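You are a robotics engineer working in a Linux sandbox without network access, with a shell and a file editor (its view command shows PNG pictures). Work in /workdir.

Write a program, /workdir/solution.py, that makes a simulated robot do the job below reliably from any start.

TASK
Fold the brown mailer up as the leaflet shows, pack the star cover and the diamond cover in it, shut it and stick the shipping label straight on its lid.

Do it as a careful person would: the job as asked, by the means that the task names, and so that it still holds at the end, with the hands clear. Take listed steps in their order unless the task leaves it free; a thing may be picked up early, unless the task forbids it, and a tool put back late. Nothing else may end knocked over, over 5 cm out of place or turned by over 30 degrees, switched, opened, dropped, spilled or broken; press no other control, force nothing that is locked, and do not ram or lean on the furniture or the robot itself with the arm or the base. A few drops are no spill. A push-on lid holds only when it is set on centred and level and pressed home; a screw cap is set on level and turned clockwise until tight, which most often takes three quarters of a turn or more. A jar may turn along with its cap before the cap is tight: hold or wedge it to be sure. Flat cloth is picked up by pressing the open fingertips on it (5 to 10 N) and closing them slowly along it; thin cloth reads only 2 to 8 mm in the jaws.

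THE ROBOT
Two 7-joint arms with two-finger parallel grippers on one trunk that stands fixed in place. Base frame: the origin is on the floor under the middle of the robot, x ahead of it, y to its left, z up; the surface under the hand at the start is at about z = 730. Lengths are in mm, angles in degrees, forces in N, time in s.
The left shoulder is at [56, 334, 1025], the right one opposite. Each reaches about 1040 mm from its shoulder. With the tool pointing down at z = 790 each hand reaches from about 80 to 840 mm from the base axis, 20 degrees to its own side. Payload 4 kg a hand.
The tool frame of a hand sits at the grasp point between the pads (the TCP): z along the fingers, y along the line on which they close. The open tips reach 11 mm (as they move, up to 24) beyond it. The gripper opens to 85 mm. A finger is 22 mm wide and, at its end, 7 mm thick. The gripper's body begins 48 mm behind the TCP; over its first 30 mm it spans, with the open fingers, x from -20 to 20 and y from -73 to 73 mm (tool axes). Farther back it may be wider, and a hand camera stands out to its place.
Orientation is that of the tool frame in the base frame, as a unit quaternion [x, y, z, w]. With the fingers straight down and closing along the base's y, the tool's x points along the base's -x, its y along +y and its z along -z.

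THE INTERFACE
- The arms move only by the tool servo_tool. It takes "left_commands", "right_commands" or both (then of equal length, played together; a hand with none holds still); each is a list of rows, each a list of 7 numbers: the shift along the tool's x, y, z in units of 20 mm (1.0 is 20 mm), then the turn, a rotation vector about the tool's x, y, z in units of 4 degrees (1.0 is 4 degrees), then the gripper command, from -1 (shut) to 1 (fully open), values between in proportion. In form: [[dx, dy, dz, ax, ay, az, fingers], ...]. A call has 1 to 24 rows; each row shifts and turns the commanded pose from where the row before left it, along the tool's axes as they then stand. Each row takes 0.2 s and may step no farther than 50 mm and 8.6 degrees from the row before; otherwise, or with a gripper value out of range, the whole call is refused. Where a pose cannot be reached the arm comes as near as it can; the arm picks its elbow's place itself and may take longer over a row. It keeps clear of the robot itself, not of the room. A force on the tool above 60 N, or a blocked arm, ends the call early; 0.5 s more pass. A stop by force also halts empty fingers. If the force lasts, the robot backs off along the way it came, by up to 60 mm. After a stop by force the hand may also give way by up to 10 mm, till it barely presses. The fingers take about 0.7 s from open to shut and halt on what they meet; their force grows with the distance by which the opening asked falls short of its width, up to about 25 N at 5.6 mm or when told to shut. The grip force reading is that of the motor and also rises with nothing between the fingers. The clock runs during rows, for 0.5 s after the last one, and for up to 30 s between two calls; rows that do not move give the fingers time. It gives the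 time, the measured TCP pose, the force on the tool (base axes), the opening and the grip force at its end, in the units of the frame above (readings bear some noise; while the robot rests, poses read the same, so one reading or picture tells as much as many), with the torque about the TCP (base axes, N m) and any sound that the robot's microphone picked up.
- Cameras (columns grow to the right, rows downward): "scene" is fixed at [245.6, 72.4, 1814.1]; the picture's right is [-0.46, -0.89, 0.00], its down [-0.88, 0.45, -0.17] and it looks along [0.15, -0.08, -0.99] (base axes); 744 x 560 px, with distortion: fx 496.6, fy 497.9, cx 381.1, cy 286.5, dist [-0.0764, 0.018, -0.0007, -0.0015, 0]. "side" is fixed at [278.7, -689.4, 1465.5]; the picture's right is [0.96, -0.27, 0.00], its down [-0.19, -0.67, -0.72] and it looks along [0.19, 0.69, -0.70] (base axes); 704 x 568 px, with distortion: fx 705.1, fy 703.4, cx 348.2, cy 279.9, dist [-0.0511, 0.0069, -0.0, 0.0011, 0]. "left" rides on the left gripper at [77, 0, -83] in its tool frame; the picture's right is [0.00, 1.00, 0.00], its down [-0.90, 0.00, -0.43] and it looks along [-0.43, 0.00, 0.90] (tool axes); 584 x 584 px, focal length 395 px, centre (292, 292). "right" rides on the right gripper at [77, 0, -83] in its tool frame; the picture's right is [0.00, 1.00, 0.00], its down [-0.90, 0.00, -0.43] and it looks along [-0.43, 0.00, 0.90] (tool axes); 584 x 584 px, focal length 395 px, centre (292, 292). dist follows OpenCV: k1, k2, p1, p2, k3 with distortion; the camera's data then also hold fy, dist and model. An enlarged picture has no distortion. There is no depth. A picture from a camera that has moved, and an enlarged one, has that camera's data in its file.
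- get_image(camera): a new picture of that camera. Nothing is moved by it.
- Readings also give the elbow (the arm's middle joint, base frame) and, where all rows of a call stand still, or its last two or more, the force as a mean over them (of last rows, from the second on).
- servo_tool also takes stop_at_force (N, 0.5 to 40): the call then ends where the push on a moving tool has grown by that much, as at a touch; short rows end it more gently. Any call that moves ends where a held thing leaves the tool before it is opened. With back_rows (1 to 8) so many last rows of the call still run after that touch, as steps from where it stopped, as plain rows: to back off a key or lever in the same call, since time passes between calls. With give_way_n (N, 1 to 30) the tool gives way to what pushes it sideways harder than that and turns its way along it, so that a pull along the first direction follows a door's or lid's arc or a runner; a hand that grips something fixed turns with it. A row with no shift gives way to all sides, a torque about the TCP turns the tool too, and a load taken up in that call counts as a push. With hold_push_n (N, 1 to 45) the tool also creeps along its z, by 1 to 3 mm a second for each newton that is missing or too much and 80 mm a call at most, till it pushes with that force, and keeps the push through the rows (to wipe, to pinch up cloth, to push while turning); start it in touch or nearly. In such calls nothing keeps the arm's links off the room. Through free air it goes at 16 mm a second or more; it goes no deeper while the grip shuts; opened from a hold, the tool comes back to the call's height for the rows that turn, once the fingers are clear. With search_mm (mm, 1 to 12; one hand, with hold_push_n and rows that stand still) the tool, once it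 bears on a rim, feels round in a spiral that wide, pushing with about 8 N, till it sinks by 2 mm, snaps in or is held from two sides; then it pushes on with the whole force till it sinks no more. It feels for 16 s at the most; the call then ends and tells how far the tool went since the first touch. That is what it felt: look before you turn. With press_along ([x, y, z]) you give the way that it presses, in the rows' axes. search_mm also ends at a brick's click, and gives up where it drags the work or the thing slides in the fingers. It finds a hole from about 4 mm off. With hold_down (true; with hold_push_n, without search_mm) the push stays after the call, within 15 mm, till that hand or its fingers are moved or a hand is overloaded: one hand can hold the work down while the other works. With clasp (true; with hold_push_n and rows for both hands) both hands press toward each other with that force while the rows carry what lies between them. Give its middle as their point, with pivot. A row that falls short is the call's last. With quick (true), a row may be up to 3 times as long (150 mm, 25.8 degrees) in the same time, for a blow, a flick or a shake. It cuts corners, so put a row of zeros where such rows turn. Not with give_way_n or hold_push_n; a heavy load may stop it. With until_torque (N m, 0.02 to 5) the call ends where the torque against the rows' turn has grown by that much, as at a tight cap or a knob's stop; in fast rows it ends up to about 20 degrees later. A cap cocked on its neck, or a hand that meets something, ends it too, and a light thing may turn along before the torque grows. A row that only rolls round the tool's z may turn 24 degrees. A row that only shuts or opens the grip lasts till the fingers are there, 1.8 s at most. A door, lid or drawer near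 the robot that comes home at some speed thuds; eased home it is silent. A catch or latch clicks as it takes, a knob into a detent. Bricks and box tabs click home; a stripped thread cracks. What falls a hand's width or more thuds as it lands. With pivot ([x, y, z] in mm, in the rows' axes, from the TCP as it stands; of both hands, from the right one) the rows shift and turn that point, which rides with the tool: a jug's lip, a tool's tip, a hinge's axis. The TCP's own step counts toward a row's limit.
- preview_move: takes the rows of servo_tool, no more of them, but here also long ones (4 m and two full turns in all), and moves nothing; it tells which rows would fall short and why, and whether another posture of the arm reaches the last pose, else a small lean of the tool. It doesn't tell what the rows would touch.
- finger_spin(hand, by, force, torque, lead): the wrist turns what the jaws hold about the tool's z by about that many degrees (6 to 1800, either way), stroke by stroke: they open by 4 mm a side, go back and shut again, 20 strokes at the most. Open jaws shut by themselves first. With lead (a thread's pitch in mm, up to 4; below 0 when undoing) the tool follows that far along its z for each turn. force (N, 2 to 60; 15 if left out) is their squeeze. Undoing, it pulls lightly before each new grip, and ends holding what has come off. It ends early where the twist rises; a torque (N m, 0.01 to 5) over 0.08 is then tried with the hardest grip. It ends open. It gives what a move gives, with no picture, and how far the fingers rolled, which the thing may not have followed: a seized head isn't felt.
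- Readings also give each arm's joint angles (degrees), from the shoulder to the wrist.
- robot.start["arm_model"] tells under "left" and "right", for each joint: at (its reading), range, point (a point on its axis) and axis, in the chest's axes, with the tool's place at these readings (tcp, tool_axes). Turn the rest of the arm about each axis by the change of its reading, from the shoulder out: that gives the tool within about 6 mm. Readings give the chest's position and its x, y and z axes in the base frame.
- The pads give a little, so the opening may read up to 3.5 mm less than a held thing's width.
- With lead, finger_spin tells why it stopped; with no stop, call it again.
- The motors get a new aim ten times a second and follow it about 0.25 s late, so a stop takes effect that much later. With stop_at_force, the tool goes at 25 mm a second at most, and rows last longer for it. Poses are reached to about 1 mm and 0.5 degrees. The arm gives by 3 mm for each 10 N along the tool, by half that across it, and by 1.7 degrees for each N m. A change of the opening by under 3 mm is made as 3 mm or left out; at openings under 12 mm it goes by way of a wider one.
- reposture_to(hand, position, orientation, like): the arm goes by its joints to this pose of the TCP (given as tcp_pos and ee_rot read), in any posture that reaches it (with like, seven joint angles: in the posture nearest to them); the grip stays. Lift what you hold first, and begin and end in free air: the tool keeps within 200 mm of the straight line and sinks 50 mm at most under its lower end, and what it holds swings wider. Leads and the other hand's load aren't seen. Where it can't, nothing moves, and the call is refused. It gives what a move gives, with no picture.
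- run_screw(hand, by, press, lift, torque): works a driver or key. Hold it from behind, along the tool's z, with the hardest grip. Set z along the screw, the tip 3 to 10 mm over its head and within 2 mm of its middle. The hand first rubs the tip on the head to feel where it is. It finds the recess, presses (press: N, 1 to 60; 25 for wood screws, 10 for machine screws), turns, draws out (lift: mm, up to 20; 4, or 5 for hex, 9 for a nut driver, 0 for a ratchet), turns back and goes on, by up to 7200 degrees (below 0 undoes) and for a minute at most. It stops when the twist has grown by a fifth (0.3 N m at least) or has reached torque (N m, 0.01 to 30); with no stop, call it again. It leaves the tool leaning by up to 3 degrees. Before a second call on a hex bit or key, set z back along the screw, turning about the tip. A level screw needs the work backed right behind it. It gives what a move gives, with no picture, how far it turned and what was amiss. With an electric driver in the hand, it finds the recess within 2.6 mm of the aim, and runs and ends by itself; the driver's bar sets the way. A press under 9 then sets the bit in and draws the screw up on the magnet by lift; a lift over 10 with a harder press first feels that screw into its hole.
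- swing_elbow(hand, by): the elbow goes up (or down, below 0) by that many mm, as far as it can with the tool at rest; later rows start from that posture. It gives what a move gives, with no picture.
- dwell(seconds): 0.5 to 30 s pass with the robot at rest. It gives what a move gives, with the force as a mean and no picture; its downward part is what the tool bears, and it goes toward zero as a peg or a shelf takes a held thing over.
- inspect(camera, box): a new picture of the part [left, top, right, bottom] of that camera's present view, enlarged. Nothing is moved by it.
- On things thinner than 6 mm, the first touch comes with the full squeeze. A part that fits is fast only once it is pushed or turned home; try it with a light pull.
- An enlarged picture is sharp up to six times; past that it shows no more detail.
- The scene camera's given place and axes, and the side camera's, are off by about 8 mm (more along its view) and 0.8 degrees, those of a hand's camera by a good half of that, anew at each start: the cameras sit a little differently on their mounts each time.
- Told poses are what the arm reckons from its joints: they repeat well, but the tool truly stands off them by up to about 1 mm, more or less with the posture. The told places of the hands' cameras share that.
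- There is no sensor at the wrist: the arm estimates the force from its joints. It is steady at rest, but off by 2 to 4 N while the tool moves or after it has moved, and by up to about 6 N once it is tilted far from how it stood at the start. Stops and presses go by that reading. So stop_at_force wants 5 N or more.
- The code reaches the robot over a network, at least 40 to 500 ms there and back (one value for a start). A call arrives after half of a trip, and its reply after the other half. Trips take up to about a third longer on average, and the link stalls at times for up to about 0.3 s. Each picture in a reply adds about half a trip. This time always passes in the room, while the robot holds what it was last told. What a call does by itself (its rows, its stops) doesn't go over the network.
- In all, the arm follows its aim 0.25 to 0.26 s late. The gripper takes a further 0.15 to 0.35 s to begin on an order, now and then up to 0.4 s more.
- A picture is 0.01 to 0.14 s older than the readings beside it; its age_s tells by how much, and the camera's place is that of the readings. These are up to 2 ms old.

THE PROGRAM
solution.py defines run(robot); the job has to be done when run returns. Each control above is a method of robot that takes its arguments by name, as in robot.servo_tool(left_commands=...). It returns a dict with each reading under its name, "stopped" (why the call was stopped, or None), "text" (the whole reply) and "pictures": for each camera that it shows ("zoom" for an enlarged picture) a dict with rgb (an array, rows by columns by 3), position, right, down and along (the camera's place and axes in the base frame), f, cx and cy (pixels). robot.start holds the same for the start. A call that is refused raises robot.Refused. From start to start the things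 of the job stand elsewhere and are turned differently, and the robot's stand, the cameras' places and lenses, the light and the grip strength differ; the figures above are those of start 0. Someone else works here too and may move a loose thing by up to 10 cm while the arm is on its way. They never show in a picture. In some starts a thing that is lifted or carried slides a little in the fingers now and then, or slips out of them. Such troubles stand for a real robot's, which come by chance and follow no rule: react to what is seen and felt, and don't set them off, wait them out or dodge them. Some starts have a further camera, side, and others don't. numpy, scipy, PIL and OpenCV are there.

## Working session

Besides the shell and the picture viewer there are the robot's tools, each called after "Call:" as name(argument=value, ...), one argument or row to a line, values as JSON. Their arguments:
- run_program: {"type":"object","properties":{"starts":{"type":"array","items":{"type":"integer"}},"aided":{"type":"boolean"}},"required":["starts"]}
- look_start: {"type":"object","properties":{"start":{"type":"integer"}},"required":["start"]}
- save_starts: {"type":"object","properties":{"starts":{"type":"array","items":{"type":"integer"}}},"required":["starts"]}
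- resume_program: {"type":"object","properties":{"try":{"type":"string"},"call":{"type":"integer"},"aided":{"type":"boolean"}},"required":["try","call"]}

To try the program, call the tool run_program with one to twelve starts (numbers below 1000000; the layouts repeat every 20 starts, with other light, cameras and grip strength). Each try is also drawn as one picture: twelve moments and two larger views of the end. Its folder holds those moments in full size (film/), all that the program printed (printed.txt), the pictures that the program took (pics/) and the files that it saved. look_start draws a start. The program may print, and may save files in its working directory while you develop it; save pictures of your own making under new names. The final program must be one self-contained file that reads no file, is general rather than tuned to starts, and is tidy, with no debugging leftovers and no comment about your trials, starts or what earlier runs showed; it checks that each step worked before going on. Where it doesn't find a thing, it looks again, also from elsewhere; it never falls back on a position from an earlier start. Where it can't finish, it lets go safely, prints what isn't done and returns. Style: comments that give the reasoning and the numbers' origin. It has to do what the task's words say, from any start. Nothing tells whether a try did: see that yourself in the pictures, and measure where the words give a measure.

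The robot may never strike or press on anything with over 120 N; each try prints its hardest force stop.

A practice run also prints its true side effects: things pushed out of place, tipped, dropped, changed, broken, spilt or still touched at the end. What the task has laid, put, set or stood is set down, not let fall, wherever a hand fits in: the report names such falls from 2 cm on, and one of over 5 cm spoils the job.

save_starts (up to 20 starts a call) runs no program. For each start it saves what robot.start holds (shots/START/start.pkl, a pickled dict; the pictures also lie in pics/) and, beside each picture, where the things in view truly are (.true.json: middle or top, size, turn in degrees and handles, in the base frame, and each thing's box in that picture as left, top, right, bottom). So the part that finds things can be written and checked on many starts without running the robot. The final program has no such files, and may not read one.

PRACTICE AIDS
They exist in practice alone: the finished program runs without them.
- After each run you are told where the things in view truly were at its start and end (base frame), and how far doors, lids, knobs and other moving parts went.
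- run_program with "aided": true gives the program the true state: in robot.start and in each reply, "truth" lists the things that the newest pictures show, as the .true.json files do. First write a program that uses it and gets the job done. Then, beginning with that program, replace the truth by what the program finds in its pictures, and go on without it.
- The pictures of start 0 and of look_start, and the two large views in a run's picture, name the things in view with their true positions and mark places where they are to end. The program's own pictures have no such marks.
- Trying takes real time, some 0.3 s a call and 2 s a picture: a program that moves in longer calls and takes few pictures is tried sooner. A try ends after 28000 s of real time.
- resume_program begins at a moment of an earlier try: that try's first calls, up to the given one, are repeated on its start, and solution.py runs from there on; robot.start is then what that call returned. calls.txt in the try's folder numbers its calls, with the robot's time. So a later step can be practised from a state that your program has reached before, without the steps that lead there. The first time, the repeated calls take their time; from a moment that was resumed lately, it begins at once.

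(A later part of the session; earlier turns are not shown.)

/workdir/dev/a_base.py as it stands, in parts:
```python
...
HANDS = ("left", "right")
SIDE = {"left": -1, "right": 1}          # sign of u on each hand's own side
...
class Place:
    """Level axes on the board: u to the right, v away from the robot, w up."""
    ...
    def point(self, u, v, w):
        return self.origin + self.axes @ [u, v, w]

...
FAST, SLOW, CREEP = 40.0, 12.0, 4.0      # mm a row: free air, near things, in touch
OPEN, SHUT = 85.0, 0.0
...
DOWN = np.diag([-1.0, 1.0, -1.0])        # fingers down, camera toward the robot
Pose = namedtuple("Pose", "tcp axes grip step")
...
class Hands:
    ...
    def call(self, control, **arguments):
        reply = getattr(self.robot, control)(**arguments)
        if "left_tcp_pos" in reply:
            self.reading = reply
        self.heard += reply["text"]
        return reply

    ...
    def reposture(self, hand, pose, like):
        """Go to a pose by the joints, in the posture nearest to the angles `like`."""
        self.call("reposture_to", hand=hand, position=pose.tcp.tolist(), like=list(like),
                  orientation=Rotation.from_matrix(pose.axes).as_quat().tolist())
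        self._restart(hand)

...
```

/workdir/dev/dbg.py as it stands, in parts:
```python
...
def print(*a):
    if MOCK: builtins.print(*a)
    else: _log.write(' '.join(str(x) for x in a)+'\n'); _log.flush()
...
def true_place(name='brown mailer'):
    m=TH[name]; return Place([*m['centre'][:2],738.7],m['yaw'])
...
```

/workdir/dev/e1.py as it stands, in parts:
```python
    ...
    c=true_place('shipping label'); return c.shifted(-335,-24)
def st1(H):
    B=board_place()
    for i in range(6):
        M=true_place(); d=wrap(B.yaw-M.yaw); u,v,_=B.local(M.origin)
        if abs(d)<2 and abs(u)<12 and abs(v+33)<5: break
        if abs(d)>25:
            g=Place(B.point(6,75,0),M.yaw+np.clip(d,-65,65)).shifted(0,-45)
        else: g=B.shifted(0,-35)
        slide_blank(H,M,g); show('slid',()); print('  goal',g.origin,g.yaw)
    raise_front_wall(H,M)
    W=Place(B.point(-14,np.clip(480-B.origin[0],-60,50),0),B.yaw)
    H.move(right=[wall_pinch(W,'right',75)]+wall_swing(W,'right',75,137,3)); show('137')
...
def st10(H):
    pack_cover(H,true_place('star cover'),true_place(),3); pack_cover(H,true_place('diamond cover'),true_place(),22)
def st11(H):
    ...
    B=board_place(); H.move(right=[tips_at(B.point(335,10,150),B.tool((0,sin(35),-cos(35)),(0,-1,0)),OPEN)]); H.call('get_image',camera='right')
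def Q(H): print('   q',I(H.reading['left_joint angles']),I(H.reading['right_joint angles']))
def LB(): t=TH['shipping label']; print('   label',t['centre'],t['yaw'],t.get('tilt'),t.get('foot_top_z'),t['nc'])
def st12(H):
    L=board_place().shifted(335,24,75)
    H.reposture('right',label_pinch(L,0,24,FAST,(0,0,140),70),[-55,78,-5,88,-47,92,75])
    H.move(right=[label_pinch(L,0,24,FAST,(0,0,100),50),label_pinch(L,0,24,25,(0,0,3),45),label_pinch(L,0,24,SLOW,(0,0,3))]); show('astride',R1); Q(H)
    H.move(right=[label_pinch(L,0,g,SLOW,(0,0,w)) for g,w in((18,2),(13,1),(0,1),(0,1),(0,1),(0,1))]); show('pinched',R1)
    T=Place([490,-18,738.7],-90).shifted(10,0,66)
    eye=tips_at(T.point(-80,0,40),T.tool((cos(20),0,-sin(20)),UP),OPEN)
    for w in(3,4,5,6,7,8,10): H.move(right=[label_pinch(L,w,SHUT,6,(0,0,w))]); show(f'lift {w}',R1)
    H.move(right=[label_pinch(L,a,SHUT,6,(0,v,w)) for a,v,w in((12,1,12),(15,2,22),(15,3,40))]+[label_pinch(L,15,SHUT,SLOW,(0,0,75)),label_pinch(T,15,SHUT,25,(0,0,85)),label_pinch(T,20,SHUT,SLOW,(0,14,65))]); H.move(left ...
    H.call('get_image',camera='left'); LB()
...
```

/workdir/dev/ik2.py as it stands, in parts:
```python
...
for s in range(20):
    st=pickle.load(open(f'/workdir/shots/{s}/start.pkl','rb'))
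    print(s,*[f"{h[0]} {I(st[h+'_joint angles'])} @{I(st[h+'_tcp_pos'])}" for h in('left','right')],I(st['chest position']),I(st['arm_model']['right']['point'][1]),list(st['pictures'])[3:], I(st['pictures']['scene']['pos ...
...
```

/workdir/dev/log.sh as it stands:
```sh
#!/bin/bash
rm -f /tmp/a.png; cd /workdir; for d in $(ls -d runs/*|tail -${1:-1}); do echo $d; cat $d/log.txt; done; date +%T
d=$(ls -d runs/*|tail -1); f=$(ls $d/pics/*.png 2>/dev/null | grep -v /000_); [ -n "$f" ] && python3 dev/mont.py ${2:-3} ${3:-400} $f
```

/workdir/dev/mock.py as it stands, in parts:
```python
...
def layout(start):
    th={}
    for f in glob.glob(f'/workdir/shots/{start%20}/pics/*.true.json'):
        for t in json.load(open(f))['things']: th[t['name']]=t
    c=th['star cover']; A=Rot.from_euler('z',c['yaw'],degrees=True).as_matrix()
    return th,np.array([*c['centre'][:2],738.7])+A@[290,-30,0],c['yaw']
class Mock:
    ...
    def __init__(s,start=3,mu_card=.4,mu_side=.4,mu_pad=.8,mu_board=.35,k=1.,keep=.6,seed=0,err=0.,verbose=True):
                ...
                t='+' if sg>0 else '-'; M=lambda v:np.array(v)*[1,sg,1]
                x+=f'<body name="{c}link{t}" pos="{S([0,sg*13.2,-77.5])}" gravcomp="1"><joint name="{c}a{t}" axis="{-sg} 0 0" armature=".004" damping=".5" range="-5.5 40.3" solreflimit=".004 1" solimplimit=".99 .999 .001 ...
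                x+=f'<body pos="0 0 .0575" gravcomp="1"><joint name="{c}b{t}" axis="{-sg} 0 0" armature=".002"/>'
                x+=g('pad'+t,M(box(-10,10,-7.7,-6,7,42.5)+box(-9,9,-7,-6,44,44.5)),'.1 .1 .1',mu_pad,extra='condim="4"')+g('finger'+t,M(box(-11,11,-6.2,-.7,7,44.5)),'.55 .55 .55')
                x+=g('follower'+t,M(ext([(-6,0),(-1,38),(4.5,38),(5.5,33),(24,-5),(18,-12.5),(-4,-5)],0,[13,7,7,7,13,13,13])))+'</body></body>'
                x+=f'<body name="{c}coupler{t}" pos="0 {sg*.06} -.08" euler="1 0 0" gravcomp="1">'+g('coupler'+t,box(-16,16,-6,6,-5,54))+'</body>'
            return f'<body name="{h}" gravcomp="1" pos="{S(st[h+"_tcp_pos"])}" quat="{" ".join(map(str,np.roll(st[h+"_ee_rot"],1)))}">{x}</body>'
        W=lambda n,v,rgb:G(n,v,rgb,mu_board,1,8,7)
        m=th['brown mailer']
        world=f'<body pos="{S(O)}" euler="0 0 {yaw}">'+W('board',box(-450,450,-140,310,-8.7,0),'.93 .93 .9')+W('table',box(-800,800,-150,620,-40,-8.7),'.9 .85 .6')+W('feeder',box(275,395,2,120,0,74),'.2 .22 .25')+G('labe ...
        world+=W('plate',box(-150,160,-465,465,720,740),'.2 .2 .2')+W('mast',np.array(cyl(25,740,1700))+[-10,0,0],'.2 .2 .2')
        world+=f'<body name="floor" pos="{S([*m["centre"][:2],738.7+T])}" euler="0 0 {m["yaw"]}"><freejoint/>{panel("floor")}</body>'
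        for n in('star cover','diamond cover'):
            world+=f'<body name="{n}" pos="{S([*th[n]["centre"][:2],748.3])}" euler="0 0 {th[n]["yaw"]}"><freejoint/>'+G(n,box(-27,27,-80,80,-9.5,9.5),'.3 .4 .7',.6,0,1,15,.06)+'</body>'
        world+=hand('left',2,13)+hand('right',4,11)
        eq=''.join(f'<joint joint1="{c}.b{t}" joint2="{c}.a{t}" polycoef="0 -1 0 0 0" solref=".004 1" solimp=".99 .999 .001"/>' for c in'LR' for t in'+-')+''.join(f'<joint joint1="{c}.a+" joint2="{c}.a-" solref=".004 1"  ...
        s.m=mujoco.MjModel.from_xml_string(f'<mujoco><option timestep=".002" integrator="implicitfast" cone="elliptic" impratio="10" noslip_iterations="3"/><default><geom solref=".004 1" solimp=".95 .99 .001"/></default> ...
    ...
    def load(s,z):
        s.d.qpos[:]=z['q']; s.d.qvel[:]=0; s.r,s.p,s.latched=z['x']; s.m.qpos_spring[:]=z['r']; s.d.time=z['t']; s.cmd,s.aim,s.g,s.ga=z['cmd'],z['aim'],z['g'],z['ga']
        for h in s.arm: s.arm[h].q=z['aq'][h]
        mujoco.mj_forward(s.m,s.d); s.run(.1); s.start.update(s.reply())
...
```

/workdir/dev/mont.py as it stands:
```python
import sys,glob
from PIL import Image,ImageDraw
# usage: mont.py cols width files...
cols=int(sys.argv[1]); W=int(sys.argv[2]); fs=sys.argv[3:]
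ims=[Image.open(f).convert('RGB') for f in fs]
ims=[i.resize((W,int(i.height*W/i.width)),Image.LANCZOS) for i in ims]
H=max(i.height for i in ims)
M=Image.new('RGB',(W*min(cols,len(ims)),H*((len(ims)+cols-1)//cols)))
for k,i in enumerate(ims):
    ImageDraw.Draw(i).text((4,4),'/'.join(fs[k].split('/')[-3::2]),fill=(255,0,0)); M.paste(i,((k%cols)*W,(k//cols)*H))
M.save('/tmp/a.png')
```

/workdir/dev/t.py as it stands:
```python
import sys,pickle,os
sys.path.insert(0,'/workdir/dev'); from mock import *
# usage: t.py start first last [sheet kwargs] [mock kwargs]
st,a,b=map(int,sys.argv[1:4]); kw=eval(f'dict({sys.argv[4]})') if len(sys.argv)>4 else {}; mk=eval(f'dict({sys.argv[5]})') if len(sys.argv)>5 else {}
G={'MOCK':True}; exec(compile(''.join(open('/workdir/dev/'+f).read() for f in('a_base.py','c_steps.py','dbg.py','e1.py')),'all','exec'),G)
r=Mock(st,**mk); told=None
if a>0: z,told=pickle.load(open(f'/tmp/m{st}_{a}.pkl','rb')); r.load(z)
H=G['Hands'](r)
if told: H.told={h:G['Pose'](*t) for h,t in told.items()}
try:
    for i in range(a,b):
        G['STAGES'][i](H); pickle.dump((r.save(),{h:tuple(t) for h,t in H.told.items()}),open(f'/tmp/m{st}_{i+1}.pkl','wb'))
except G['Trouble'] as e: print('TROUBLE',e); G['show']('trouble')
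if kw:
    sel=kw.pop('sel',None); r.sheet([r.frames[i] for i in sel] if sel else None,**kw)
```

```bash
cd /workdir/dev; rm -f ../runs/040*/pics/*_side.png ../runs/040*/pics/*_right.png; ./log.sh 1 3 400
```

```text
runs/040_start3
[135 400s] astride r:d0,0,0 F-3,5,-1 w24.1  
   q -32,43,-36,104,-30,47,117 -68,79,-19,94,-43,83,71
[136 402s] pinched r:d1,0,0 F-3,5,2 w0.3  
[137 403s] lift 3 r:d1,0,0 F-2,5,-1 w0.3  
[138 404s] lift 4 r:d1,0,-1 F-2,6,-3 w0.3  
[139 404s] lift 5 r:d1,-1,-1 F-2,5,-4 w0.3  
[140 405s] lift 6 r:d1,0,1 F0,5,-1 w0.3  
[141 406s] lift 7 r:d1,0,-1 F-1,5,-1 w0.3  
[142 407s] lift 8 r:d1,0,-1 F-1,4,0 w0.3  
[143 408s] lift 10 r:d1,0,0 F-2,5,-1 w0.3  
[146 416s] over l:d-1,-1,-1 F-3,-2,-2 w85.3 r:d2,-2,-1 F-2,2,0 w0.3  
   q -35,72,-51,108,-44,31,140 -37,73,-36,129,-99,49,92
   label [497.0, -31.0, 847.0] -84.0 37 [815.0, 879.0] 147
--- stage 12 ends at call 147
[148 418s] down 55 r:d3,-2,-1 F-3,3,0 w0.3  
   label [505.0, -30.0, 837.0] -84.0 37 [805.0, 869.0] 148
[149 419s] down 46 r:d2,-2,0 F-2,4,0 w0.3  
   label [500.0, -30.0, 832.0] -87.0 32 [805.0, 858.0] 150
[151 420s] down 36 r:d3,-2,0 F-1,4,1 w0.3  
   label [496.0, -30.0, 825.0] -89.0 24 [805.0, 845.0] 151
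[152 421s] down 29 r:d3,-2,0 F0,4,3 w0.3  
   label [494.0, -30.0, 822.0] -90.0 17 [805.0, 839.0] 152
[153 422s] down 24 r:d3,-2,3 F1,4,7 w0.3  
   label [492.0, -29.0, 823.0] -90.0 11 [810.0, 837.0] 154
[155 426s] pressed l:d0,-2,6 F-3,-2,12 w0.0 r:d4,-1,3 F2,4,6 w0.3  
   label [492.0, -30.0, 820.0] -86.0 20 [803.0, 837.0] 155
--- stage 13 ends at call 156
[157 428s] opened l:d0,-2,6 F-2,-2,12 w0.0 r:d2,-2,0 F-4,5,3 w13.9  
   label [493.0, -29.0, 821.0] -87.0 18 [803.0, 838.0] 157
[160 430s] out 15 l:d0,-2,6 F-2,-2,12 w0.0 r:d3,-2,-1 F-1,6,1 w13.9 bw=91 fw=89 lfe=90 liw=87 llw=89 low=90 lwt=93 l=92 riw=89 rlw=89 row=90 rwt=90 tf=88 M=[489,-18,740]-91t0 
   label [492.0, -30.0, 815.0] -87.0 17 [803.0, 827.0] 160
[162 432s] out 35 l:d0,-2,6 F-3,-2,12 w0.0 r:d3,-1,-1 F-1,6,1 w13.9  
   label [492.0, -30.0, 814.0] -88.0 15 [803.0, 825.0] 162
[164 434s] out 70 l:d0,-2,6 F-3,-2,12 w0.0 r:d2,-1,0 F0,4,0 w13.9  
   label [492.0, -30.0, 812.0] -89.0 12 [803.0, 821.0] 164
   label [491.0, -30.0, 803.0] -90.0 2 [801.0, 805.0] 167
--- stage 14 ends at call 167
19:54:27
```

View /tmp/a.png

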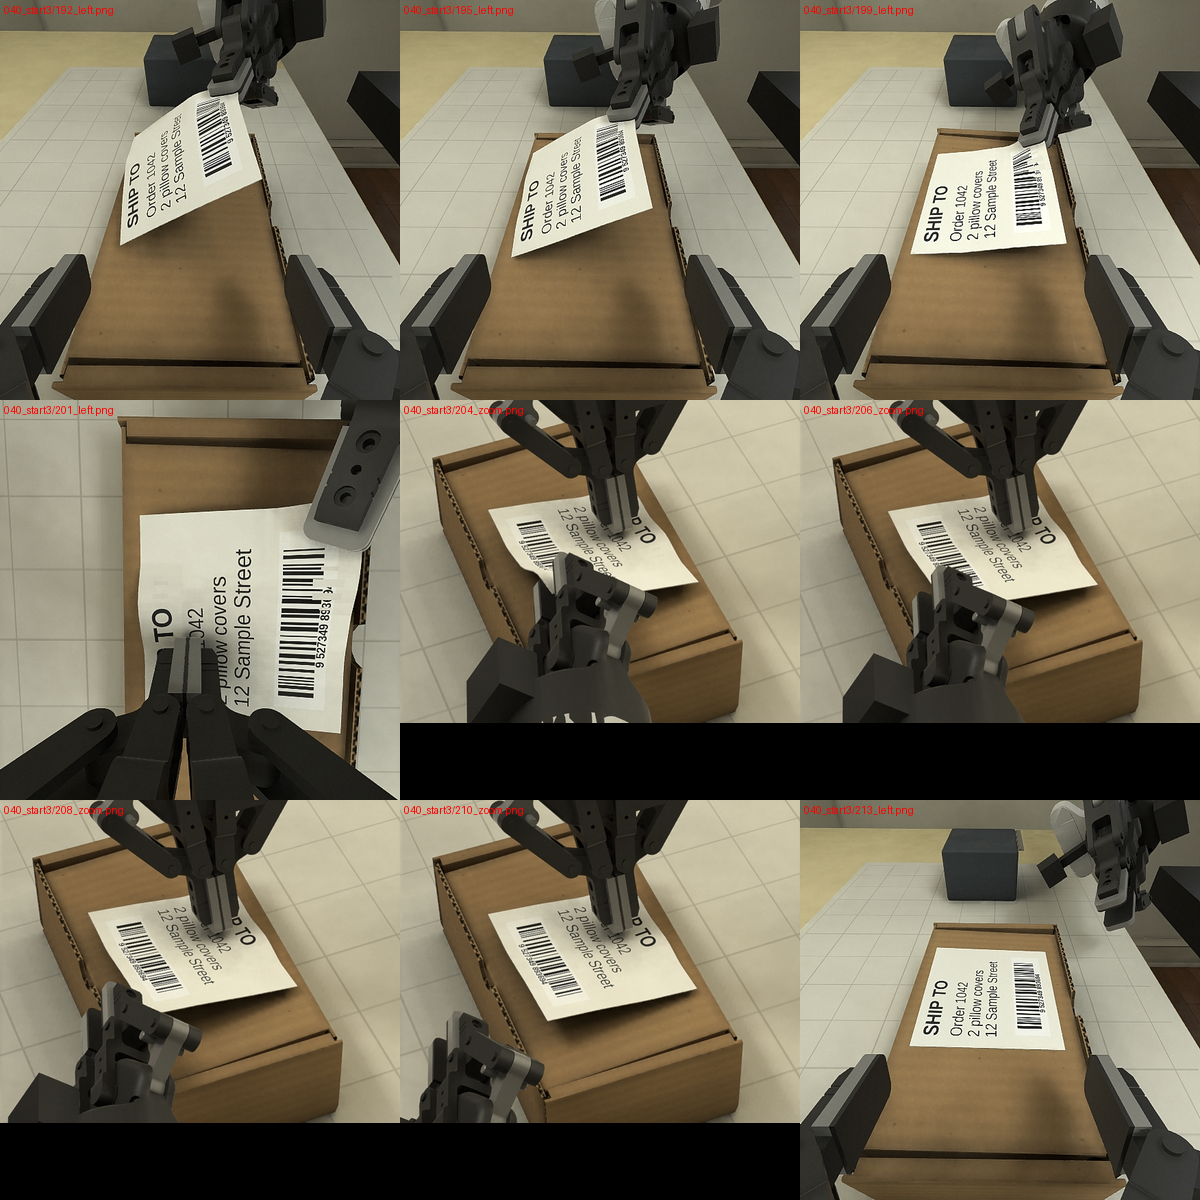

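```bash
cd /workdir
python3 - <<'E'
import cv2,numpy as np
ims=[cv2.resize(cv2.imread(f'shots/{s}/pics/'+[f for f in sorted(__import__('os').listdir(f'shots/{s}/pics')) if f.endswith('scene.png')][0]),(300,226),interpolation=cv2.INTER_AREA) for s in range(20)]
cv2.imwrite('/tmp/a.png',np.vstack([np.hstack(ims[i:i+5]) for i in range(0,20,5)]))
E
ls shots/0/pics; cat shots/0/pics/*scene.json | head -c 700; cat runs/040*/pics/204_zoom.json; python3 -c "
import pickle; s=pickle.load(open('shots/0/start.pkl','rb')); print({k:(v if k!='rgb' else 0) for k,v in s['pictures']['scene'].items()})"
```

```text
000_left.json
000_left.png
000_left.true.json
000_right.json
000_right.png
000_right.true.json
000_scene.json
000_scene.png
000_scene.true.json
000_side.json
000_side.png
000_side.true.json
{"position": [245.6, 72.4, 1814.1], "right": [-0.4578, -0.8891, 0.0], "down": [-0.8764, 0.4512, -0.1683], "along": [0.1497, -0.0771, -0.9857], "f": 496.6, "cx": 381.1, "cy": 286.5, "fy": 497.9, "dist": [-0.0764, 0.018, -0.0007, -0.0015, 0], "model": "radial", "age_s": 0.036}{"position": [260.0, -662.5, 1525.7], "right": [0.9277, -0.3734, 0.0], "down": [-0.2739, -0.6805, -0.6796], "along": [0.2538, 0.6304, -0.7336], "f": 2965.8, "cx": 423.3, "cy": 300.2, "age_s": 0.103}{'position': array([ 245.6,   72.4, 1814.1]), 'right': array([-0.4578, -0.8891,  0.    ]), 'down': array([-0.8764,  0.4512, -0.1683]), 'along': array([ 0.1497, -0.0771, -0.9857]), 'f': 496.6, 'cx': 381.1, 'cy': 286.5, 'fy': 497.9, 'dist': array([-0.0764,  0.018 , -0.0007, -0.0015,  0.    ]), 'model': 'radial', 'age_s': 0.036, 'rgb': 0}
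```

View /tmp/a.png

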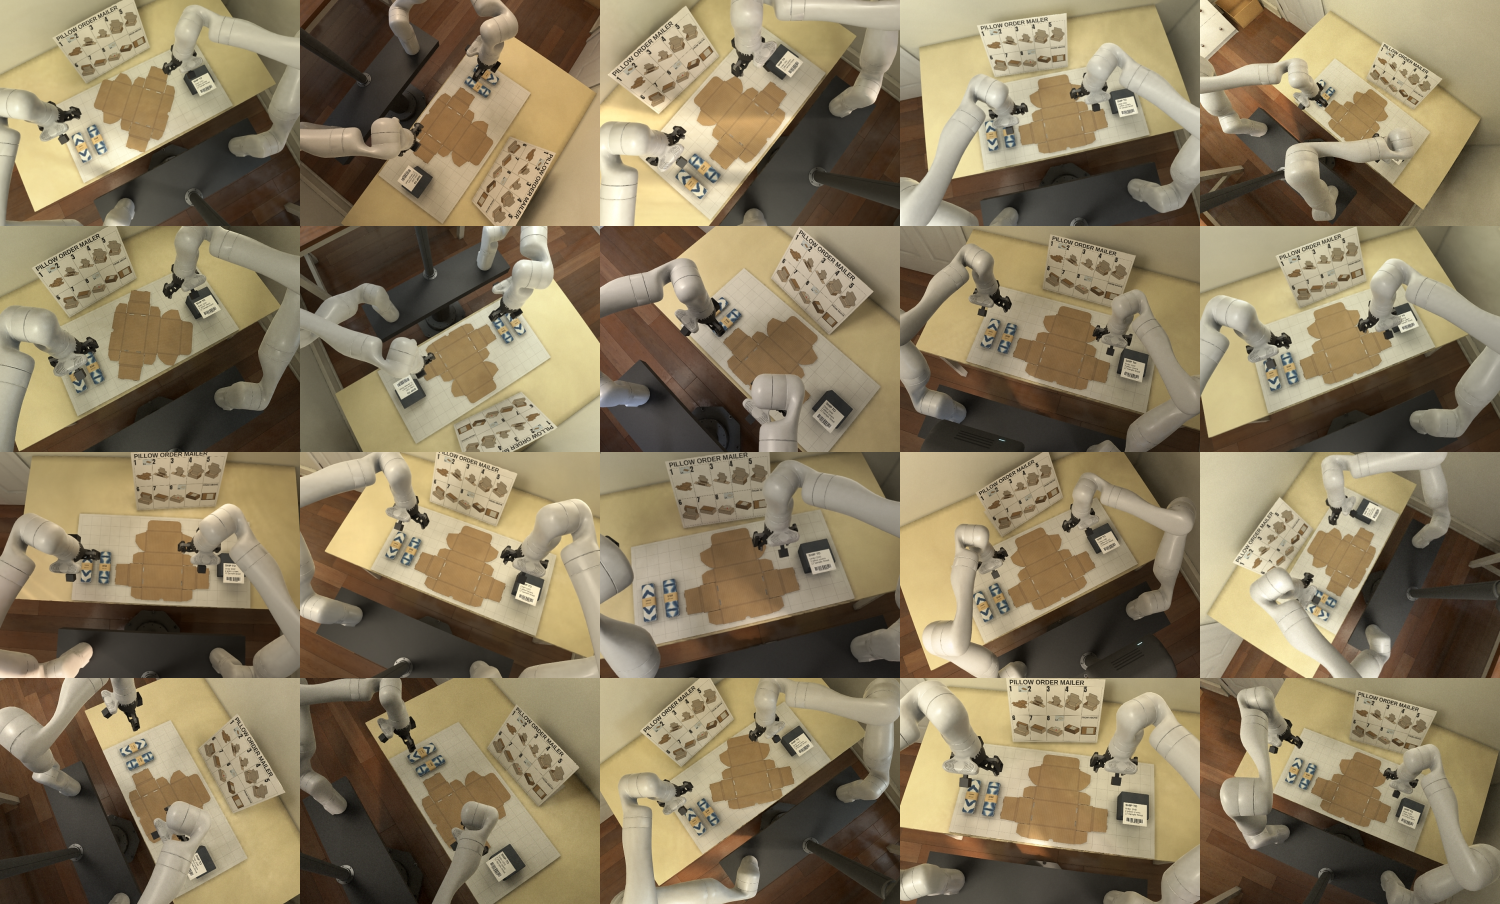

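Call:
save_starts(
  starts=[20,21,22,23,24,25,26,27,28,29,30,31,32,33,34,35,36,37,38,39],
)

```text
shots/20: start.pkl, pics/000_scene.true.json, pics/000_right.true.json, pics/000_left.true.json, pics/000_side.true.json
shots/21: start.pkl, pics/000_scene.true.json, pics/000_right.true.json, pics/000_left.true.json, pics/000_side.true.json
shots/22: start.pkl, pics/000_scene.true.json, pics/000_right.true.json, pics/000_left.true.json, pics/000_side.true.json
shots/23: start.pkl, pics/000_scene.true.json, pics/000_right.true.json, pics/000_left.true.json, pics/000_side.true.json
shots/24: start.pkl, pics/000_scene.true.json, pics/000_right.true.json, pics/000_left.true.json, pics/000_side.true.json
shots/25: start.pkl, pics/000_scene.true.json, pics/000_right.true.json, pics/000_left.true.json, pics/000_side.true.json
shots/26: start.pkl, pics/000_scene.true.json, pics/000_right.true.json, pics/000_left.true.json, pics/000_side.true.json
shots/27: start.pkl, pics/000_scene.true.json, pics/000_right.true.json, pics/000_left.true.json, pics/000_side.true.json
shots/28: start.pkl, pics/000_scene.true.json, pics/000_right.true.json, pics/000_left.true.json, pics/000_side.true.json
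shots/29: start.pkl, pics/000_scene.true.json, pics/000_right.true.json, pics/000_left.true.json, pics/000_side.true.json
shots/30: start.pkl, pics/000_scene.true.json, pics/000_right.true.json, pics/000_left.true.json, pics/000_side.true.json
shots/31: start.pkl, pics/000_scene.true.json, pics/000_right.true.json, pics/000_left.true.json, pics/000_side.true.json
shots/32: start.pkl, pics/000_scene.true.json, pics/000_right.true.json, pics/000_left.true.json, pics/000_side.true.json
shots/33: start.pkl, pics/000_scene.true.json, pics/000_right.true.json, pics/000_left.true.json, pics/000_side.true.json
shots/34: start.pkl, pics/000_scene.true.json, pics/000_right.true.json, pics/000_left.true.json, pics/000_side.true.json
shots/35: start.pkl, pics/000_scene.true.json, pics/000_right.true.json, pics/000_left.true.json, pics/000_side.true.json
shots/36: start.pkl, pics/000_scene.true.json, pics/000_right.true.json, pics/000_left.true.json, pics/000_side.true.json
shots/37: start.pkl, pics/000_scene.true.json, pics/000_right.true.json, pics/000_left.true.json, pics/000_side.true.json
shots/38: start.pkl, pics/000_scene.true.json, pics/000_right.true.json, pics/000_left.true.json, pics/000_side.true.json
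shots/39: start.pkl, pics/000_scene.true.json, pics/000_right.true.json, pics/000_left.true.json, pics/000_side.true.json
```

```bash
cd /workdir/dev; python3 - <<'E'
import pickle,json,glob,numpy as np
from scipy.spatial.transform import Rotation as R
I=lambda a:','.join(str(int(round(x))) for x in a)
def th(s):
    d={}
    for f in glob.glob(f'/workdir/shots/{s}/pics/*.true.json'):
        for t in json.load(open(f))['things']: d[t['name']]=t
    return d
for s in range(20,40):
    st=pickle.load(open(f'/workdir/shots/{s}/start.pkl','rb')); s0=pickle.load(open(f'/workdir/shots/{s-20}/start.pkl','rb')); a,b=th(s),th(s-20); p=st['pictures']; A=R.from_quat(st['left_ee_rot']).as_matrix()
    print(s,[I(np.subtract(a[n]['centre'],b[n]['centre'])) for n in('brown mailer','star cover')],a['brown mailer']['centre'][2],int(np.abs(np.subtract(st['left_joint angles']+st['right_joint angles'],s0['left_joint angles']+s0['right_joint angles'])).max()),p['scene'].get('model'),I(p['scene']['position']),p['scene']['rgb'].shape[:2],round(p['scene']['f']),p['left']['rgb'].shape[0],p['left']['f'],p['left'].get('model'),I((p['left']['position']-st['left_tcp_pos'])@A),'side' in p)
E
```

```text
20 ['0,0,0', '0,0,0'] 740.0 22 radial 181,136,1790 (560, 744) 488 584 395.1 None 76,1,-83 True
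21 ['0,0,0', '1,0,0'] 740.0 6 radial 329,-35,1797 (560, 744) 599 584 395.1 None 75,0,-83 True
22 ['0,0,0', '0,0,0'] 740.0 183 radial 220,276,1788 (560, 744) 481 584 395.1 None 78,0,-83 True
23 ['0,0,0', '0,0,0'] 740.0 15 radial 319,43,1815 (560, 744) 476 584 395.1 None 77,-1,-83 True
24 ['0,0,0', '0,0,0'] 740.0 24 radial 150,-169,2118 (560, 744) 711 584 395.1 None 75,0,-83 True
25 ['0,0,0', '0,0,0'] 740.0 10 radial 309,-129,1823 (560, 744) 449 584 395.1 None 77,1,-83 True
26 ['0,0,0', '0,0,0'] 740.0 289 radial 212,-184,1796 (560, 744) 522 584 395.1 None 75,-1,-83 True
27 ['0,0,0', '0,0,0'] 740.0 15 radial 305,-149,2142 (560, 744) 711 584 395.1 None 77,-1,-83 True
28 ['0,0,0', '0,0,0'] 740.0 31 radial 199,76,1766 (560, 744) 485 584 395.1 None 78,0,-83 True
29 ['0,0,0', '0,0,0'] 740.0 30 radial 136,-125,2116 (560, 744) 711 584 395.1 None 75,0,-83 True
30 ['0,0,0', '0,0,0'] 740.0 14 radial 176,152,1765 (560, 744) 457 584 395.1 None 78,-1,-83 True
31 ['0,0,0', '0,0,0'] 740.0 29 radial 348,-11,1816 (560, 744) 451 584 395.1 None 76,1,-83 True
32 ['0,0,0', '0,0,0'] 740.0 22 radial 293,42,1818 (560, 744) 604 584 395.1 None 76,-1,-83 True
33 ['0,0,0', '0,0,0'] 740.0 24 radial 474,-105,1850 (560, 744) 496 584 395.1 None 78,-1,-83 True
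34 ['0,0,0', '0,0,0'] 740.0 160 radial 262,65,1811 (560, 744) 464 584 395.1 None 76,1,-83 True
35 ['0,0,0', '0,0,0'] 740.0 319 radial 157,157,1754 (560, 744) 473 584 395.1 None 78,-1,-83 True
36 ['0,0,0', '0,0,0'] 740.0 23 radial 460,-195,1806 (560, 744) 510 584 395.1 None 76,0,-83 True
37 ['0,0,0', '0,0,0'] 740.0 289 radial 332,-22,1853 (560, 744) 586 584 395.1 None 79,0,-83 True
38 ['0,0,0', '0,0,0'] 740.0 14 radial 264,140,1812 (560, 744) 504 584 395.1 None 76,-1,-83 True
39 ['0,0,0', '0,0,0'] 740.0 39 radial 105,-41,2146 (560, 744) 711 584 395.1 None 77,-1,-83 True
```

```bash
cd /workdir/dev; python3 - <<'E'
s=open('e1.py').read()
s=s.replace("def st1(H):\n","def st1(H):\n    for h in HANDS: H.reposture(h,Pose(np.array([480,-SIDE[h]*320,1030.]),DOWN,OPEN,FAST),[-41,37,-77,83,36,88,145])\n")
s=s.replace("T=Place([490,-18,738.7],-90).shifted","T=true_place().shifted")
open('e1.py','w').write(s)
E
mkdir -p /tmp/ml; time (for s in 2 4 7 12; do echo $s; done | xargs -P2 -I{} sh -c 'OMP_NUM_THREADS=1 python3 t.py {} 0 14 "" verbose=False > /tmp/ml/{}.txt 2>&1'); for s in 2 4 7 12; do echo == $s; grep -B1 -E "WARN|TROUBLE|Error" /tmp/ml/$s.txt | grep -v '^--' | sed -E 's/ l:d.*| r:d.*//' | tr -s ' \n' ' ' | cut -c1-1800; echo; done
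```

```text
== 2
[7 23s] pinched WARN {'HANDS CLOSE': (16, 'L.cam', 'R.coupler+')} [25 87s] astride WARN {'left SHORT': '3mm 1deg q=[-62. 98. -85. 145. 95. 48. 5.]'} [41 129s] under WARN {'left SHORT': '15mm 3deg q=[-10. 88. -85. 145. 123. 97. 37.]'} [42 130s] ramp WARN {'left SHORT': '6mm 1deg q=[ -5. 87. -85. 145. 120. 101. 35.]'} [53 153s] under WARN {'right SHORT': '5mm 1deg q=[ -6. 82. -80. 145. 129. 93. 35.]'} [66 187s] turned WARN {'left SHORT': '4mm 1deg q=[-14. 50. -85. 145. -71. -71. 59.]', 'ARMS CLOSE': 106, 'HANDS CLOSE': (0, 'L.wrist', 'R.wrist')} [69 195s] left WARN {'ARMS CLOSE': 114, 'HANDS CLOSE': (0, 'L.wrist', 'R.wrist'), 'left SHORT': '48mm 9deg q=[ -20. 125. -165. 128. -93. -117. 175.]', 'left LOW': 785} [70 198s] astride WARN {'left SHORT': '31mm 7deg q=[ -14. 126. -157. 129. -85. -110. 175.]', 'left LOW': 779} [71 201s] deep WARN {'left SHORT': '33mm 7deg q=[ -13. 126. -159. 128. -84. -111. 175.]', 'left LOW': 779} [72 204s] wing WARN {'left SHORT': '46mm 8deg q=[ -25. 126. -166. 130. -100. -117. 175.]', 'left LOW': 779} [75 210s] side held WARN {'left SHORT': '47mm 10deg q=[ 31. 79. -78. 145. -87. -117. 175.]', 'left LOW': 779} [81 228s] turned WARN {'right SHORT': '5mm 1deg q=[-12. 42. -87. 145. 90. 68. 40.]', 'ARMS CLOSE': 74, 'HANDS CLOSE': (0, 'L.wrist', 'R.wrist')} [84 237s] left WARN {'ARMS CLOSE': 84, 'HANDS CLOSE': (19, 'L.wrist', 'R.wrist')} [98 270s] cover held WARN {'left SHORT': '11mm 2deg q=[-20. 34. -86. 145. 81. 60. 52.]'} [122 337s] astride WARN {'right SHORT': '32mm 6deg q=[-87. 11. -95. 145. 66. 15. 113.]'} [147 367s] out 70 WARN {'right SHORT': '13mm 3deg q=[ -61. 109. -55. 145. -171. 15. 175.]'} 

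== 4
[7 24s] pinched WARN {'HANDS CLOSE': (16, 'L.cam', 'R.coupler+')} [66 187s] turned WARN {'ARMS CLOSE': 107, 'HANDS CLOSE': (0, 'L.wrist', 'R.wrist')} [81 228s] turned WARN {'right SHORT': '6mm 1deg q=[-61. 47. -87. 145. 107. 51. 82.]', 'ARMS CLOSE': 106, 'HANDS CLOSE': (0, 'L.wrist', 'R.wrist')} [84 237s] left WARN {'ARMS CLOSE': 114, 'HANDS CLOSE': (19, 'L.wrist', 'R.wrist')} 

== 7
[7 23s] pinched WARN {'HANDS CLOSE': (16, 'L.cam', 'R.coupler+')} [8 26s] 137 WARN {'right SHORT': '7mm 1deg q=[ 27. 88. -29. 14. 2. 117. 52.]'} [66 187s] turned WARN {'ARMS CLOSE': 98, 'HANDS CLOSE': (0, 'L.wrist', 'R.wrist')} [69 195s] left WARN {'ARMS CLOSE': 110, 'HANDS CLOSE': (20, 'L.wrist', 'R.wrist')} [81 228s] turned WARN {'ARMS CLOSE': 63, 'HANDS CLOSE': (0, 'L.wrist', 'R.wrist')} [84 237s] left WARN {'ARMS CLOSE': 74, 'HANDS CLOSE': (19, 'L.wrist', 'R.wrist')} [90 252s] creased WARN {'ARMS CLOSE': 66} [94 263s] flap free WARN {'ARMS CLOSE': 66} 

== 12
[7 23s] pinched WARN {'HANDS CLOSE': (16, 'L.cam', 'R.coupler+')} [8 27s] 137 WARN {'right SHORT': '4mm 1deg q=[ 34. 91. -40. 9. 8. 117. 44.]'} [41 129s] under WARN {'left SHORT': '7mm 1deg q=[-31. 86. -83. 145. 128. 83. 53.]'} [42 130s] ramp WARN {'left SHORT': '3mm 0deg q=[-25. 86. -84. 145. 125. 90. 51.]'} [66 187s] turned WARN {'left SHORT': '12mm 2deg q=[-43. 35. -86. 145. 93. 51. 59.]', 'ARMS CLOSE': 104, 'HANDS CLOSE': (0, 'L.wrist', 'R.wrist')} [69 196s] left WARN {'ARMS CLOSE': 114, 'HANDS CLOSE': (20, 'L.wrist', 'R.wrist'), 'left SHORT': '78mm 15deg q=[ -27. 121. -163. 123. -95. -117. 175.]'} [70 198s] astride WARN {'left SHORT': '58mm 11deg q=[ -17. 123. -164. 124. -89. -117. 175.]', 'left LOW': 796} [71 201s] deep WARN {'left SHORT': '60mm 12deg q=[ -17. 123. -164. 124. -88. -117. 175.]', 'left LOW': 799} [72 204s]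 wing WARN {'left SHORT': '78mm 14deg q=[ -32. 121. -164. 124. -101. -117. 175.]', 'left LOW': 798} [75 211s] side held WARN {'left SHORT': '63mm 15deg q=[ 26. 77. -75. 145. -89. -117. 175.]'} [81 229s] turned WARN {'ARMS CLOSE': 70, 'HANDS CLOSE': (19, 'L.wrist', 'R.wrist')} [84 237s] left WARN {'ARMS CLOSE': 81, 'HANDS CLOSE': (20, 'L.wrist', 'R.wrist')} [98 270s] cover held WARN {'left SHORT': '13mm 2deg q=[ 2. 9. -15. 145. 88. 12. 76.]'} [122 338s] astride WARN {'right SHORT': '9mm 2deg q=[-39. 32. -85. 145. 94. 51. 63.]'} 

real	2m25.090s
user	4m46.808s
sys	0m0.321s
```

```bash
cd /workdir/dev; cat > col.py <<'E'
import pickle,numpy as np,cv2; from mock import layout
exec(open('a_base.py').read())
np.set_printoptions(precision=2,suppress=True,linewidth=200)
def proj(c,P):
    R=np.array([c['right'],c['down'],c['along']]); K=np.array([[c['f'],0,c['cx']],[0,c.get('fy',c['f']),c['cy']],[0,0,1]])
    return cv2.projectPoints((P-c['position'])@R.T,np.zeros(3),np.zeros(3),K,np.array(c.get('dist',[0]*5),float))[0][:,0]
def samp(c,pl,u0,u1,v0,v1,w):
    P=np.array([pl.point(u,v,w) for u in np.linspace(u0,u1,14) for v in np.linspace(v0,v1,14)]); p=proj(c,P).round().astype(int); H,W=c['rgb'].shape[:2]; p=p[(p[:,0]>=0)&(p[:,0]<W)&(p[:,1]>=0)&(p[:,1]<H)]
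    if len(p)<30: return None
    x=np.log(cv2.GaussianBlur(c['rgb'].astype(np.float32),(0,0),1)[p[:,1],p[:,0]]+8); return np.c_[x[:,0]-x[:,1],x[:,1]-x[:,2],x[:,1]]
rows=[]
for s in range(40):
    st=pickle.load(open(f'../shots/{s}/start.pkl','rb')); th,O,yaw=layout(s); B=Place(O,yaw); m=th['brown mailer']; M=Place([*m['centre'][:2],738.7],m['yaw']); c=st['pictures']['scene']
    b=np.vstack([samp(c,B,-430,-200,200,290,0),samp(c,B,200,430,200,290,0),samp(c,B,-430,-260,-125,-80,0),samp(c,B,260,430,-125,-60,0)]); w=np.median(b,0)
    k=samp(c,M,-90,90,-100,220,3); t=np.vstack([x for x in(samp(c,B,-600,-280,335,380,-9),samp(c,B,280,600,335,380,-9)) if x is not None])
    rows.append(np.r_[w,np.median(k,0)-w,np.median(t,0)-w,np.percentile(b[:,0],[5,95])-w[0],np.percentile(b[:,1],[5,95])-w[1]])
rows=np.array(rows); print('white a,b,l | card | table | board a5,a95,b5,b95'); print(np.percentile(rows,[0,10,50,90,100],axis=0))
import glob
for f in sorted(glob.glob('../runs/0[34][03478]*/pics/*_left.png'))[::3]:
    im=cv2.imread(f)[...,::-1].astype(np.float32); x=np.log(cv2.GaussianBlur(im,(0,0),1)+8).reshape(-1,3); a=x[:,0]-x[:,1]; b=x[:,1]-x[:,2]; ok=(x[:,1]>4.9)&(a<.1)&(b<.25); print(f[8:11],np.median(a[ok]).round(3),np.median(b[ok]).round(3),np.median(x[ok,1]).round(2),end=' | ')
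E
python3 col.py
```

```text
white a,b,l | card | table | board a5,a95,b5,b95
[[-0.03  0.08  4.91  0.14  0.22 -0.48 -0.01 -0.03 -0.1  -0.03  0.01 -0.07  0.02]
 [ 0.02  0.13  5.03  0.15  0.22 -0.45  0.   -0.02 -0.06 -0.02  0.01 -0.06  0.02]
 [ 0.06  0.16  5.13  0.16  0.24 -0.34  0.04  0.17  0.01 -0.01  0.02 -0.05  0.03]
 [ 0.08  0.19  5.26  0.17  0.25 -0.27  0.05  0.2   0.08 -0.01  0.03 -0.03  0.06]
 [ 0.12  0.22  5.31  0.18  0.26 -0.24  0.06  0.22  0.13 -0.01  0.05 -0.01  0.18]]
033 0.008 0.107 5.28 | 034 0.012 0.117 5.17 | 034 0.01 0.114 5.16 | 037 0.005 0.099 5.24 | 038 0.011 0.118 5.12 | 038 0.009 0.115 5.14 | 040 0.007 0.104 5.33 | 
```

```bash
cd /workdir; python3 - <<'E'
import cv2,numpy as np
def maps(f):
    im=cv2.imread(f); x=np.log(cv2.GaussianBlur(im.astype(np.float32),(0,0),1)+8); a=x[...,2]-x[...,1]
    return np.vstack([cv2.resize(im,(400,400)),cv2.resize(cv2.applyColorMap(np.clip((a+.2)/.55*255,0,255).astype(np.uint8),cv2.COLORMAP_TURBO),(400,400))])
cv2.imwrite('/tmp/a.png',np.hstack([maps('shots/0/pics/000_left.png'),maps('shots/2/pics/000_left.png'),maps('runs/033_start3/pics/171_left.png')]))
E
```

```text
(no output)
```

View /tmp/a.png

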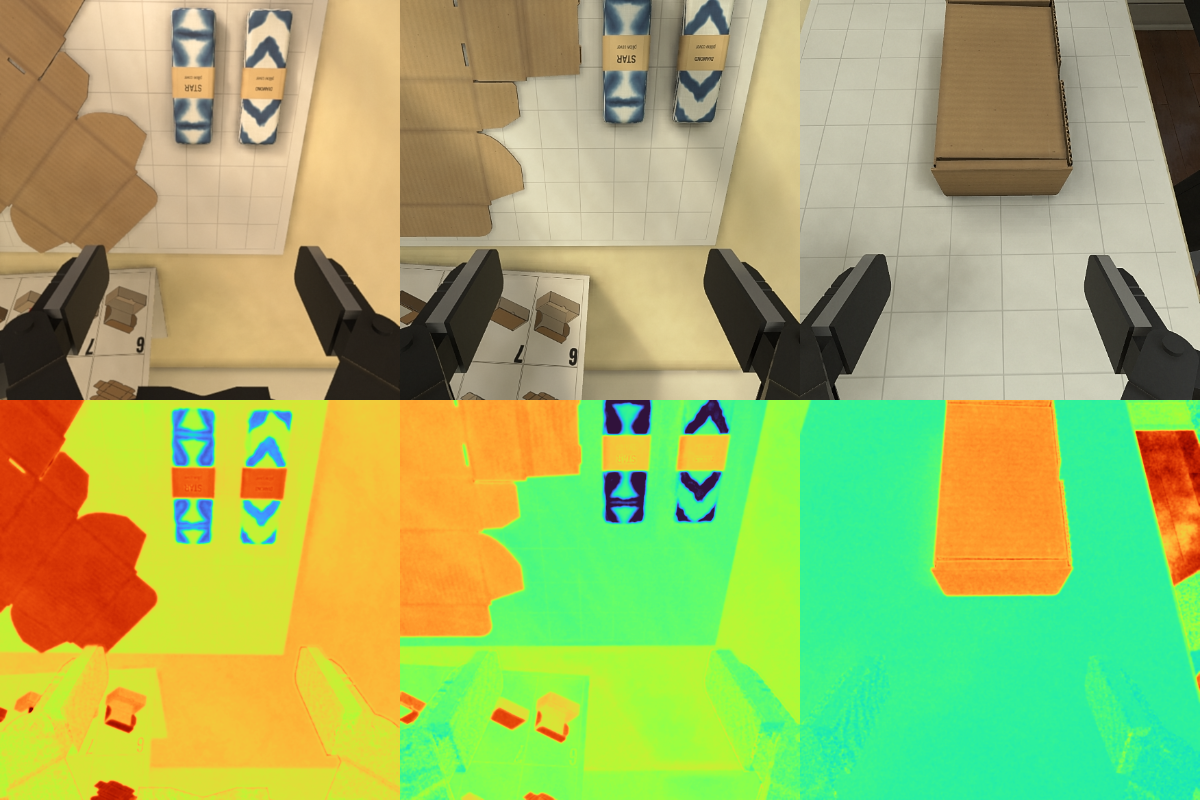

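```bash
cd /workdir; cat runs/*/log.txt runs/*/printed.txt 2>/dev/null | grep -hE "^\s*(!|stopped)|reach|short" | sed -E 's/[0-9.]+/N/g' | cut -c1-260 | sort | uniq -c | sort -rn | head -20; grep -h -B1 -A2 "out of reach" runs/031*/log.txt | cut -c1-300; grep -hE "ears pinched|deep|closed|seated|lifted|second push|under" runs/022*/log.txt runs/03[01]*/log.txt | cut -c1-150
```

```text
     12   stopped: row N (right hand): the held thing left the tool; the commanded pose is now the
      7   ! N heard: click, click
      4   stopped: stopped in row N (left hand): the held thing left the tool; the commanded pose is now the measured one
      4   stopped: row N (right hand): the held thing left the tool; the commanded pose is now th
      3   stopped: row N (left hand): the held thing left the tool; the commanded pose is now the 
      3   ! right hand out of reach, approached as far as the arm can: row N (row N: joint N at its end (N is at the shoulder); short by N mm and N degrees)
      3     raise Trouble(stopped or "a hand could not reach its pose")
      2 left hand out of reach, approached as far as the arm can: row N (row N: joint N at its end (N is at the shoulder); short by N mm and N degrees)
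      2   stopped: stopped in row N (right hand): the held thing left the tool; the commanded pose is now the measured one
      2   stopped: stopped in row N (right hand): the force on the tool passed its limit at N N (the readings are from after the stop); the commanded pose is now the me
      2   stopped: stopped in row N (left hand): the held thing left the tool; the commanded pose i
      2   stopped: row N (left hand): the held thing left the tool; the commanded pose is now the
      2   ! N stops so far: N
      2   ! N right hand out of reach, approached as far as the arm can: row N (row N: joint N at its end (N is at the shoulder); short by N mm and N degrees)
      1 stopped in row N (right hand): the force on the tool changed by as much as was asked; the commanded pose now lies on the row's line, as far along as the tool got
      1 chest axes: [[N, N, N], [N, N, N], [N, N, N]] ['stopped', 'text', 'time_s', 'left_tcp_pos', 'left_ee_rot', 'left_contact_force', 'left_wrist_torque', 'left_gripper_width', 'left_gripper_force', 'left_joint angles', 'left_elbow', 'left hand out of reach, approa
      1 TROUBLE a hand could not reach its pose
      1 <run_path>NTrouble: a hand could not reach its pose
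      1   stopped: stopped in row N (right hand): the force on the tool passed its limit at N N (t
      1   stopped: stopped in row N (right hand): the force on the tool changed by as much as was asked; the commanded pose now lies on the row's line, as far along as the tool got
--- stage 10 ends at call 120
  ! 121 right hand out of reach, approached as far as the arm can: row 9 (row 9: joint 6 at its end (1 is at the shoulder); short by 12.0 mm and 0.0 degrees)
TROUBLE a hand could not reach its pose
[121 350s] error l:d0,0,0 F0,-2,0 w60.5 r:d0,0,0 F2,0,-1 w22.1  
[11 37s] lifted l:d0,0,0 F-2,-1,-1 w0.0 r:d0,1,0 F1,2,0 w2.7 fw=57 M=[484,-5,806]-90t15 
[12 38s] under l:d1,0,0 F-3,0,0 w0.0 r:d0,1,0 F1,2,0 w2.7 fw=61 llw=2 M=[485,-6,810]-90t12 
[17 53s] second push l:d12,4,15 F11,7,24 w0.0 r:d1,2,11 F-5,-3,26 w86.0 bw=142 lbe=-13 llw=1 l=-41 M=[485,-19,740]-91t0 
[23 80s] deep l:d0,0,0 F1,2,-2 w16.3 bw=87 lbe=159 M=[486,-19,740]-91t0 
[26 92s] deep l:d0,0,-1 F-3,-1,-2 w16.0 fw=87 lfe=159 
[32 113s] deep r:d0,0,0 F-2,1,0 w16.3 bw=87 rbe=159 
[35 124s] deep r:d1,1,-1 F-1,2,1 w16.0 fw=87 rfe=159 
[40 135s] ears pinched l:d0,1,0 F-1,-1,-2 w3.1 lbe=89 
[46 142s] under l:d0,1,2 F-2,0,0 w3.1 r:d-1,0,0 F-1,1,0 w0.0 low=18 M=[487,-13,773]-91t18 
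[52 156s] closed l:d1,2,3 F-1,0,4 w3.1 r:d-1,0,0 F2,1,1 w9.9 riw=115 M=[490,-17,741]-90t0 
[55 161s] closed l:d1,1,3 F0,-1,5 w3.1 r:d-1,-1,-1 F2,-2,-1 w9.2 riw=120 rwt=60 M=[489,-18,741]-90t0 
[58 166s] seated l:d1,2,3 F0,-1,3 w3.1 r:d-3,0,17 F-9,-8,36 w16.7  
[64 178s] under l:d0,1,1 F-2,0,-1 w0.0 r:d-1,0,0 F0,2,1 w9.5 bw=91 fw=91 M=[490,-21,774]-91t19 
[70 191s] closed l:d0,0,2 F-3,-5,4 w13.6 r:d0,1,2 F3,1,6 w9.5 liw=104 lwt=71 M=[493,-13,740]-92t0 
[73 197s] closed l:d-1,1,0 F0,0,-1 w9.2 r:d0,0,2 F2,0,8 w9.5 M=[491,-14,741]-91t0 
[76 202s] seated l:d-3,1,16 F-15,4,38 w16.3 r:d0,0,2 F4,-1,5 w9.5  
[64 178s] under l:d-1,1,1 F-3,1,-1 w0.0 r:d-1,0,0 F-1,0,3 w9.5 bw=91 fw=91 low=5 rbe=90 rfe=90 riw=89 row=90 rwt=91 M=[490,-21,774]-91t19 
[70 191s] closed l:d0,1,3 F-3,-5,4 w9.5 r:d0,1,3 F3,2,7 w9.5 liw=110 lwt=71 M=[492,-13,740]-91t0 
[71 195s] seated l:d-1,1,1 F-2,0,0 w13.9 r:d0,1,3 F2,2,9 w9.5 liw=86 lwt=94 M=[492,-13,741]-91t0 
[83 232s] deep l:d0,0,0 F-3,1,-3 w16.0 r:d2,-1,2 F2,-3,5 w9.5 llw=144 l=-23 M=[495,-15,741]-92t0 
[98 278s] deep l:d1,2,2 F0,1,2 w9.5 r:d-1,0,0 F-5,2,0 w16.0 M=[495,-11,741]-89t0 
```

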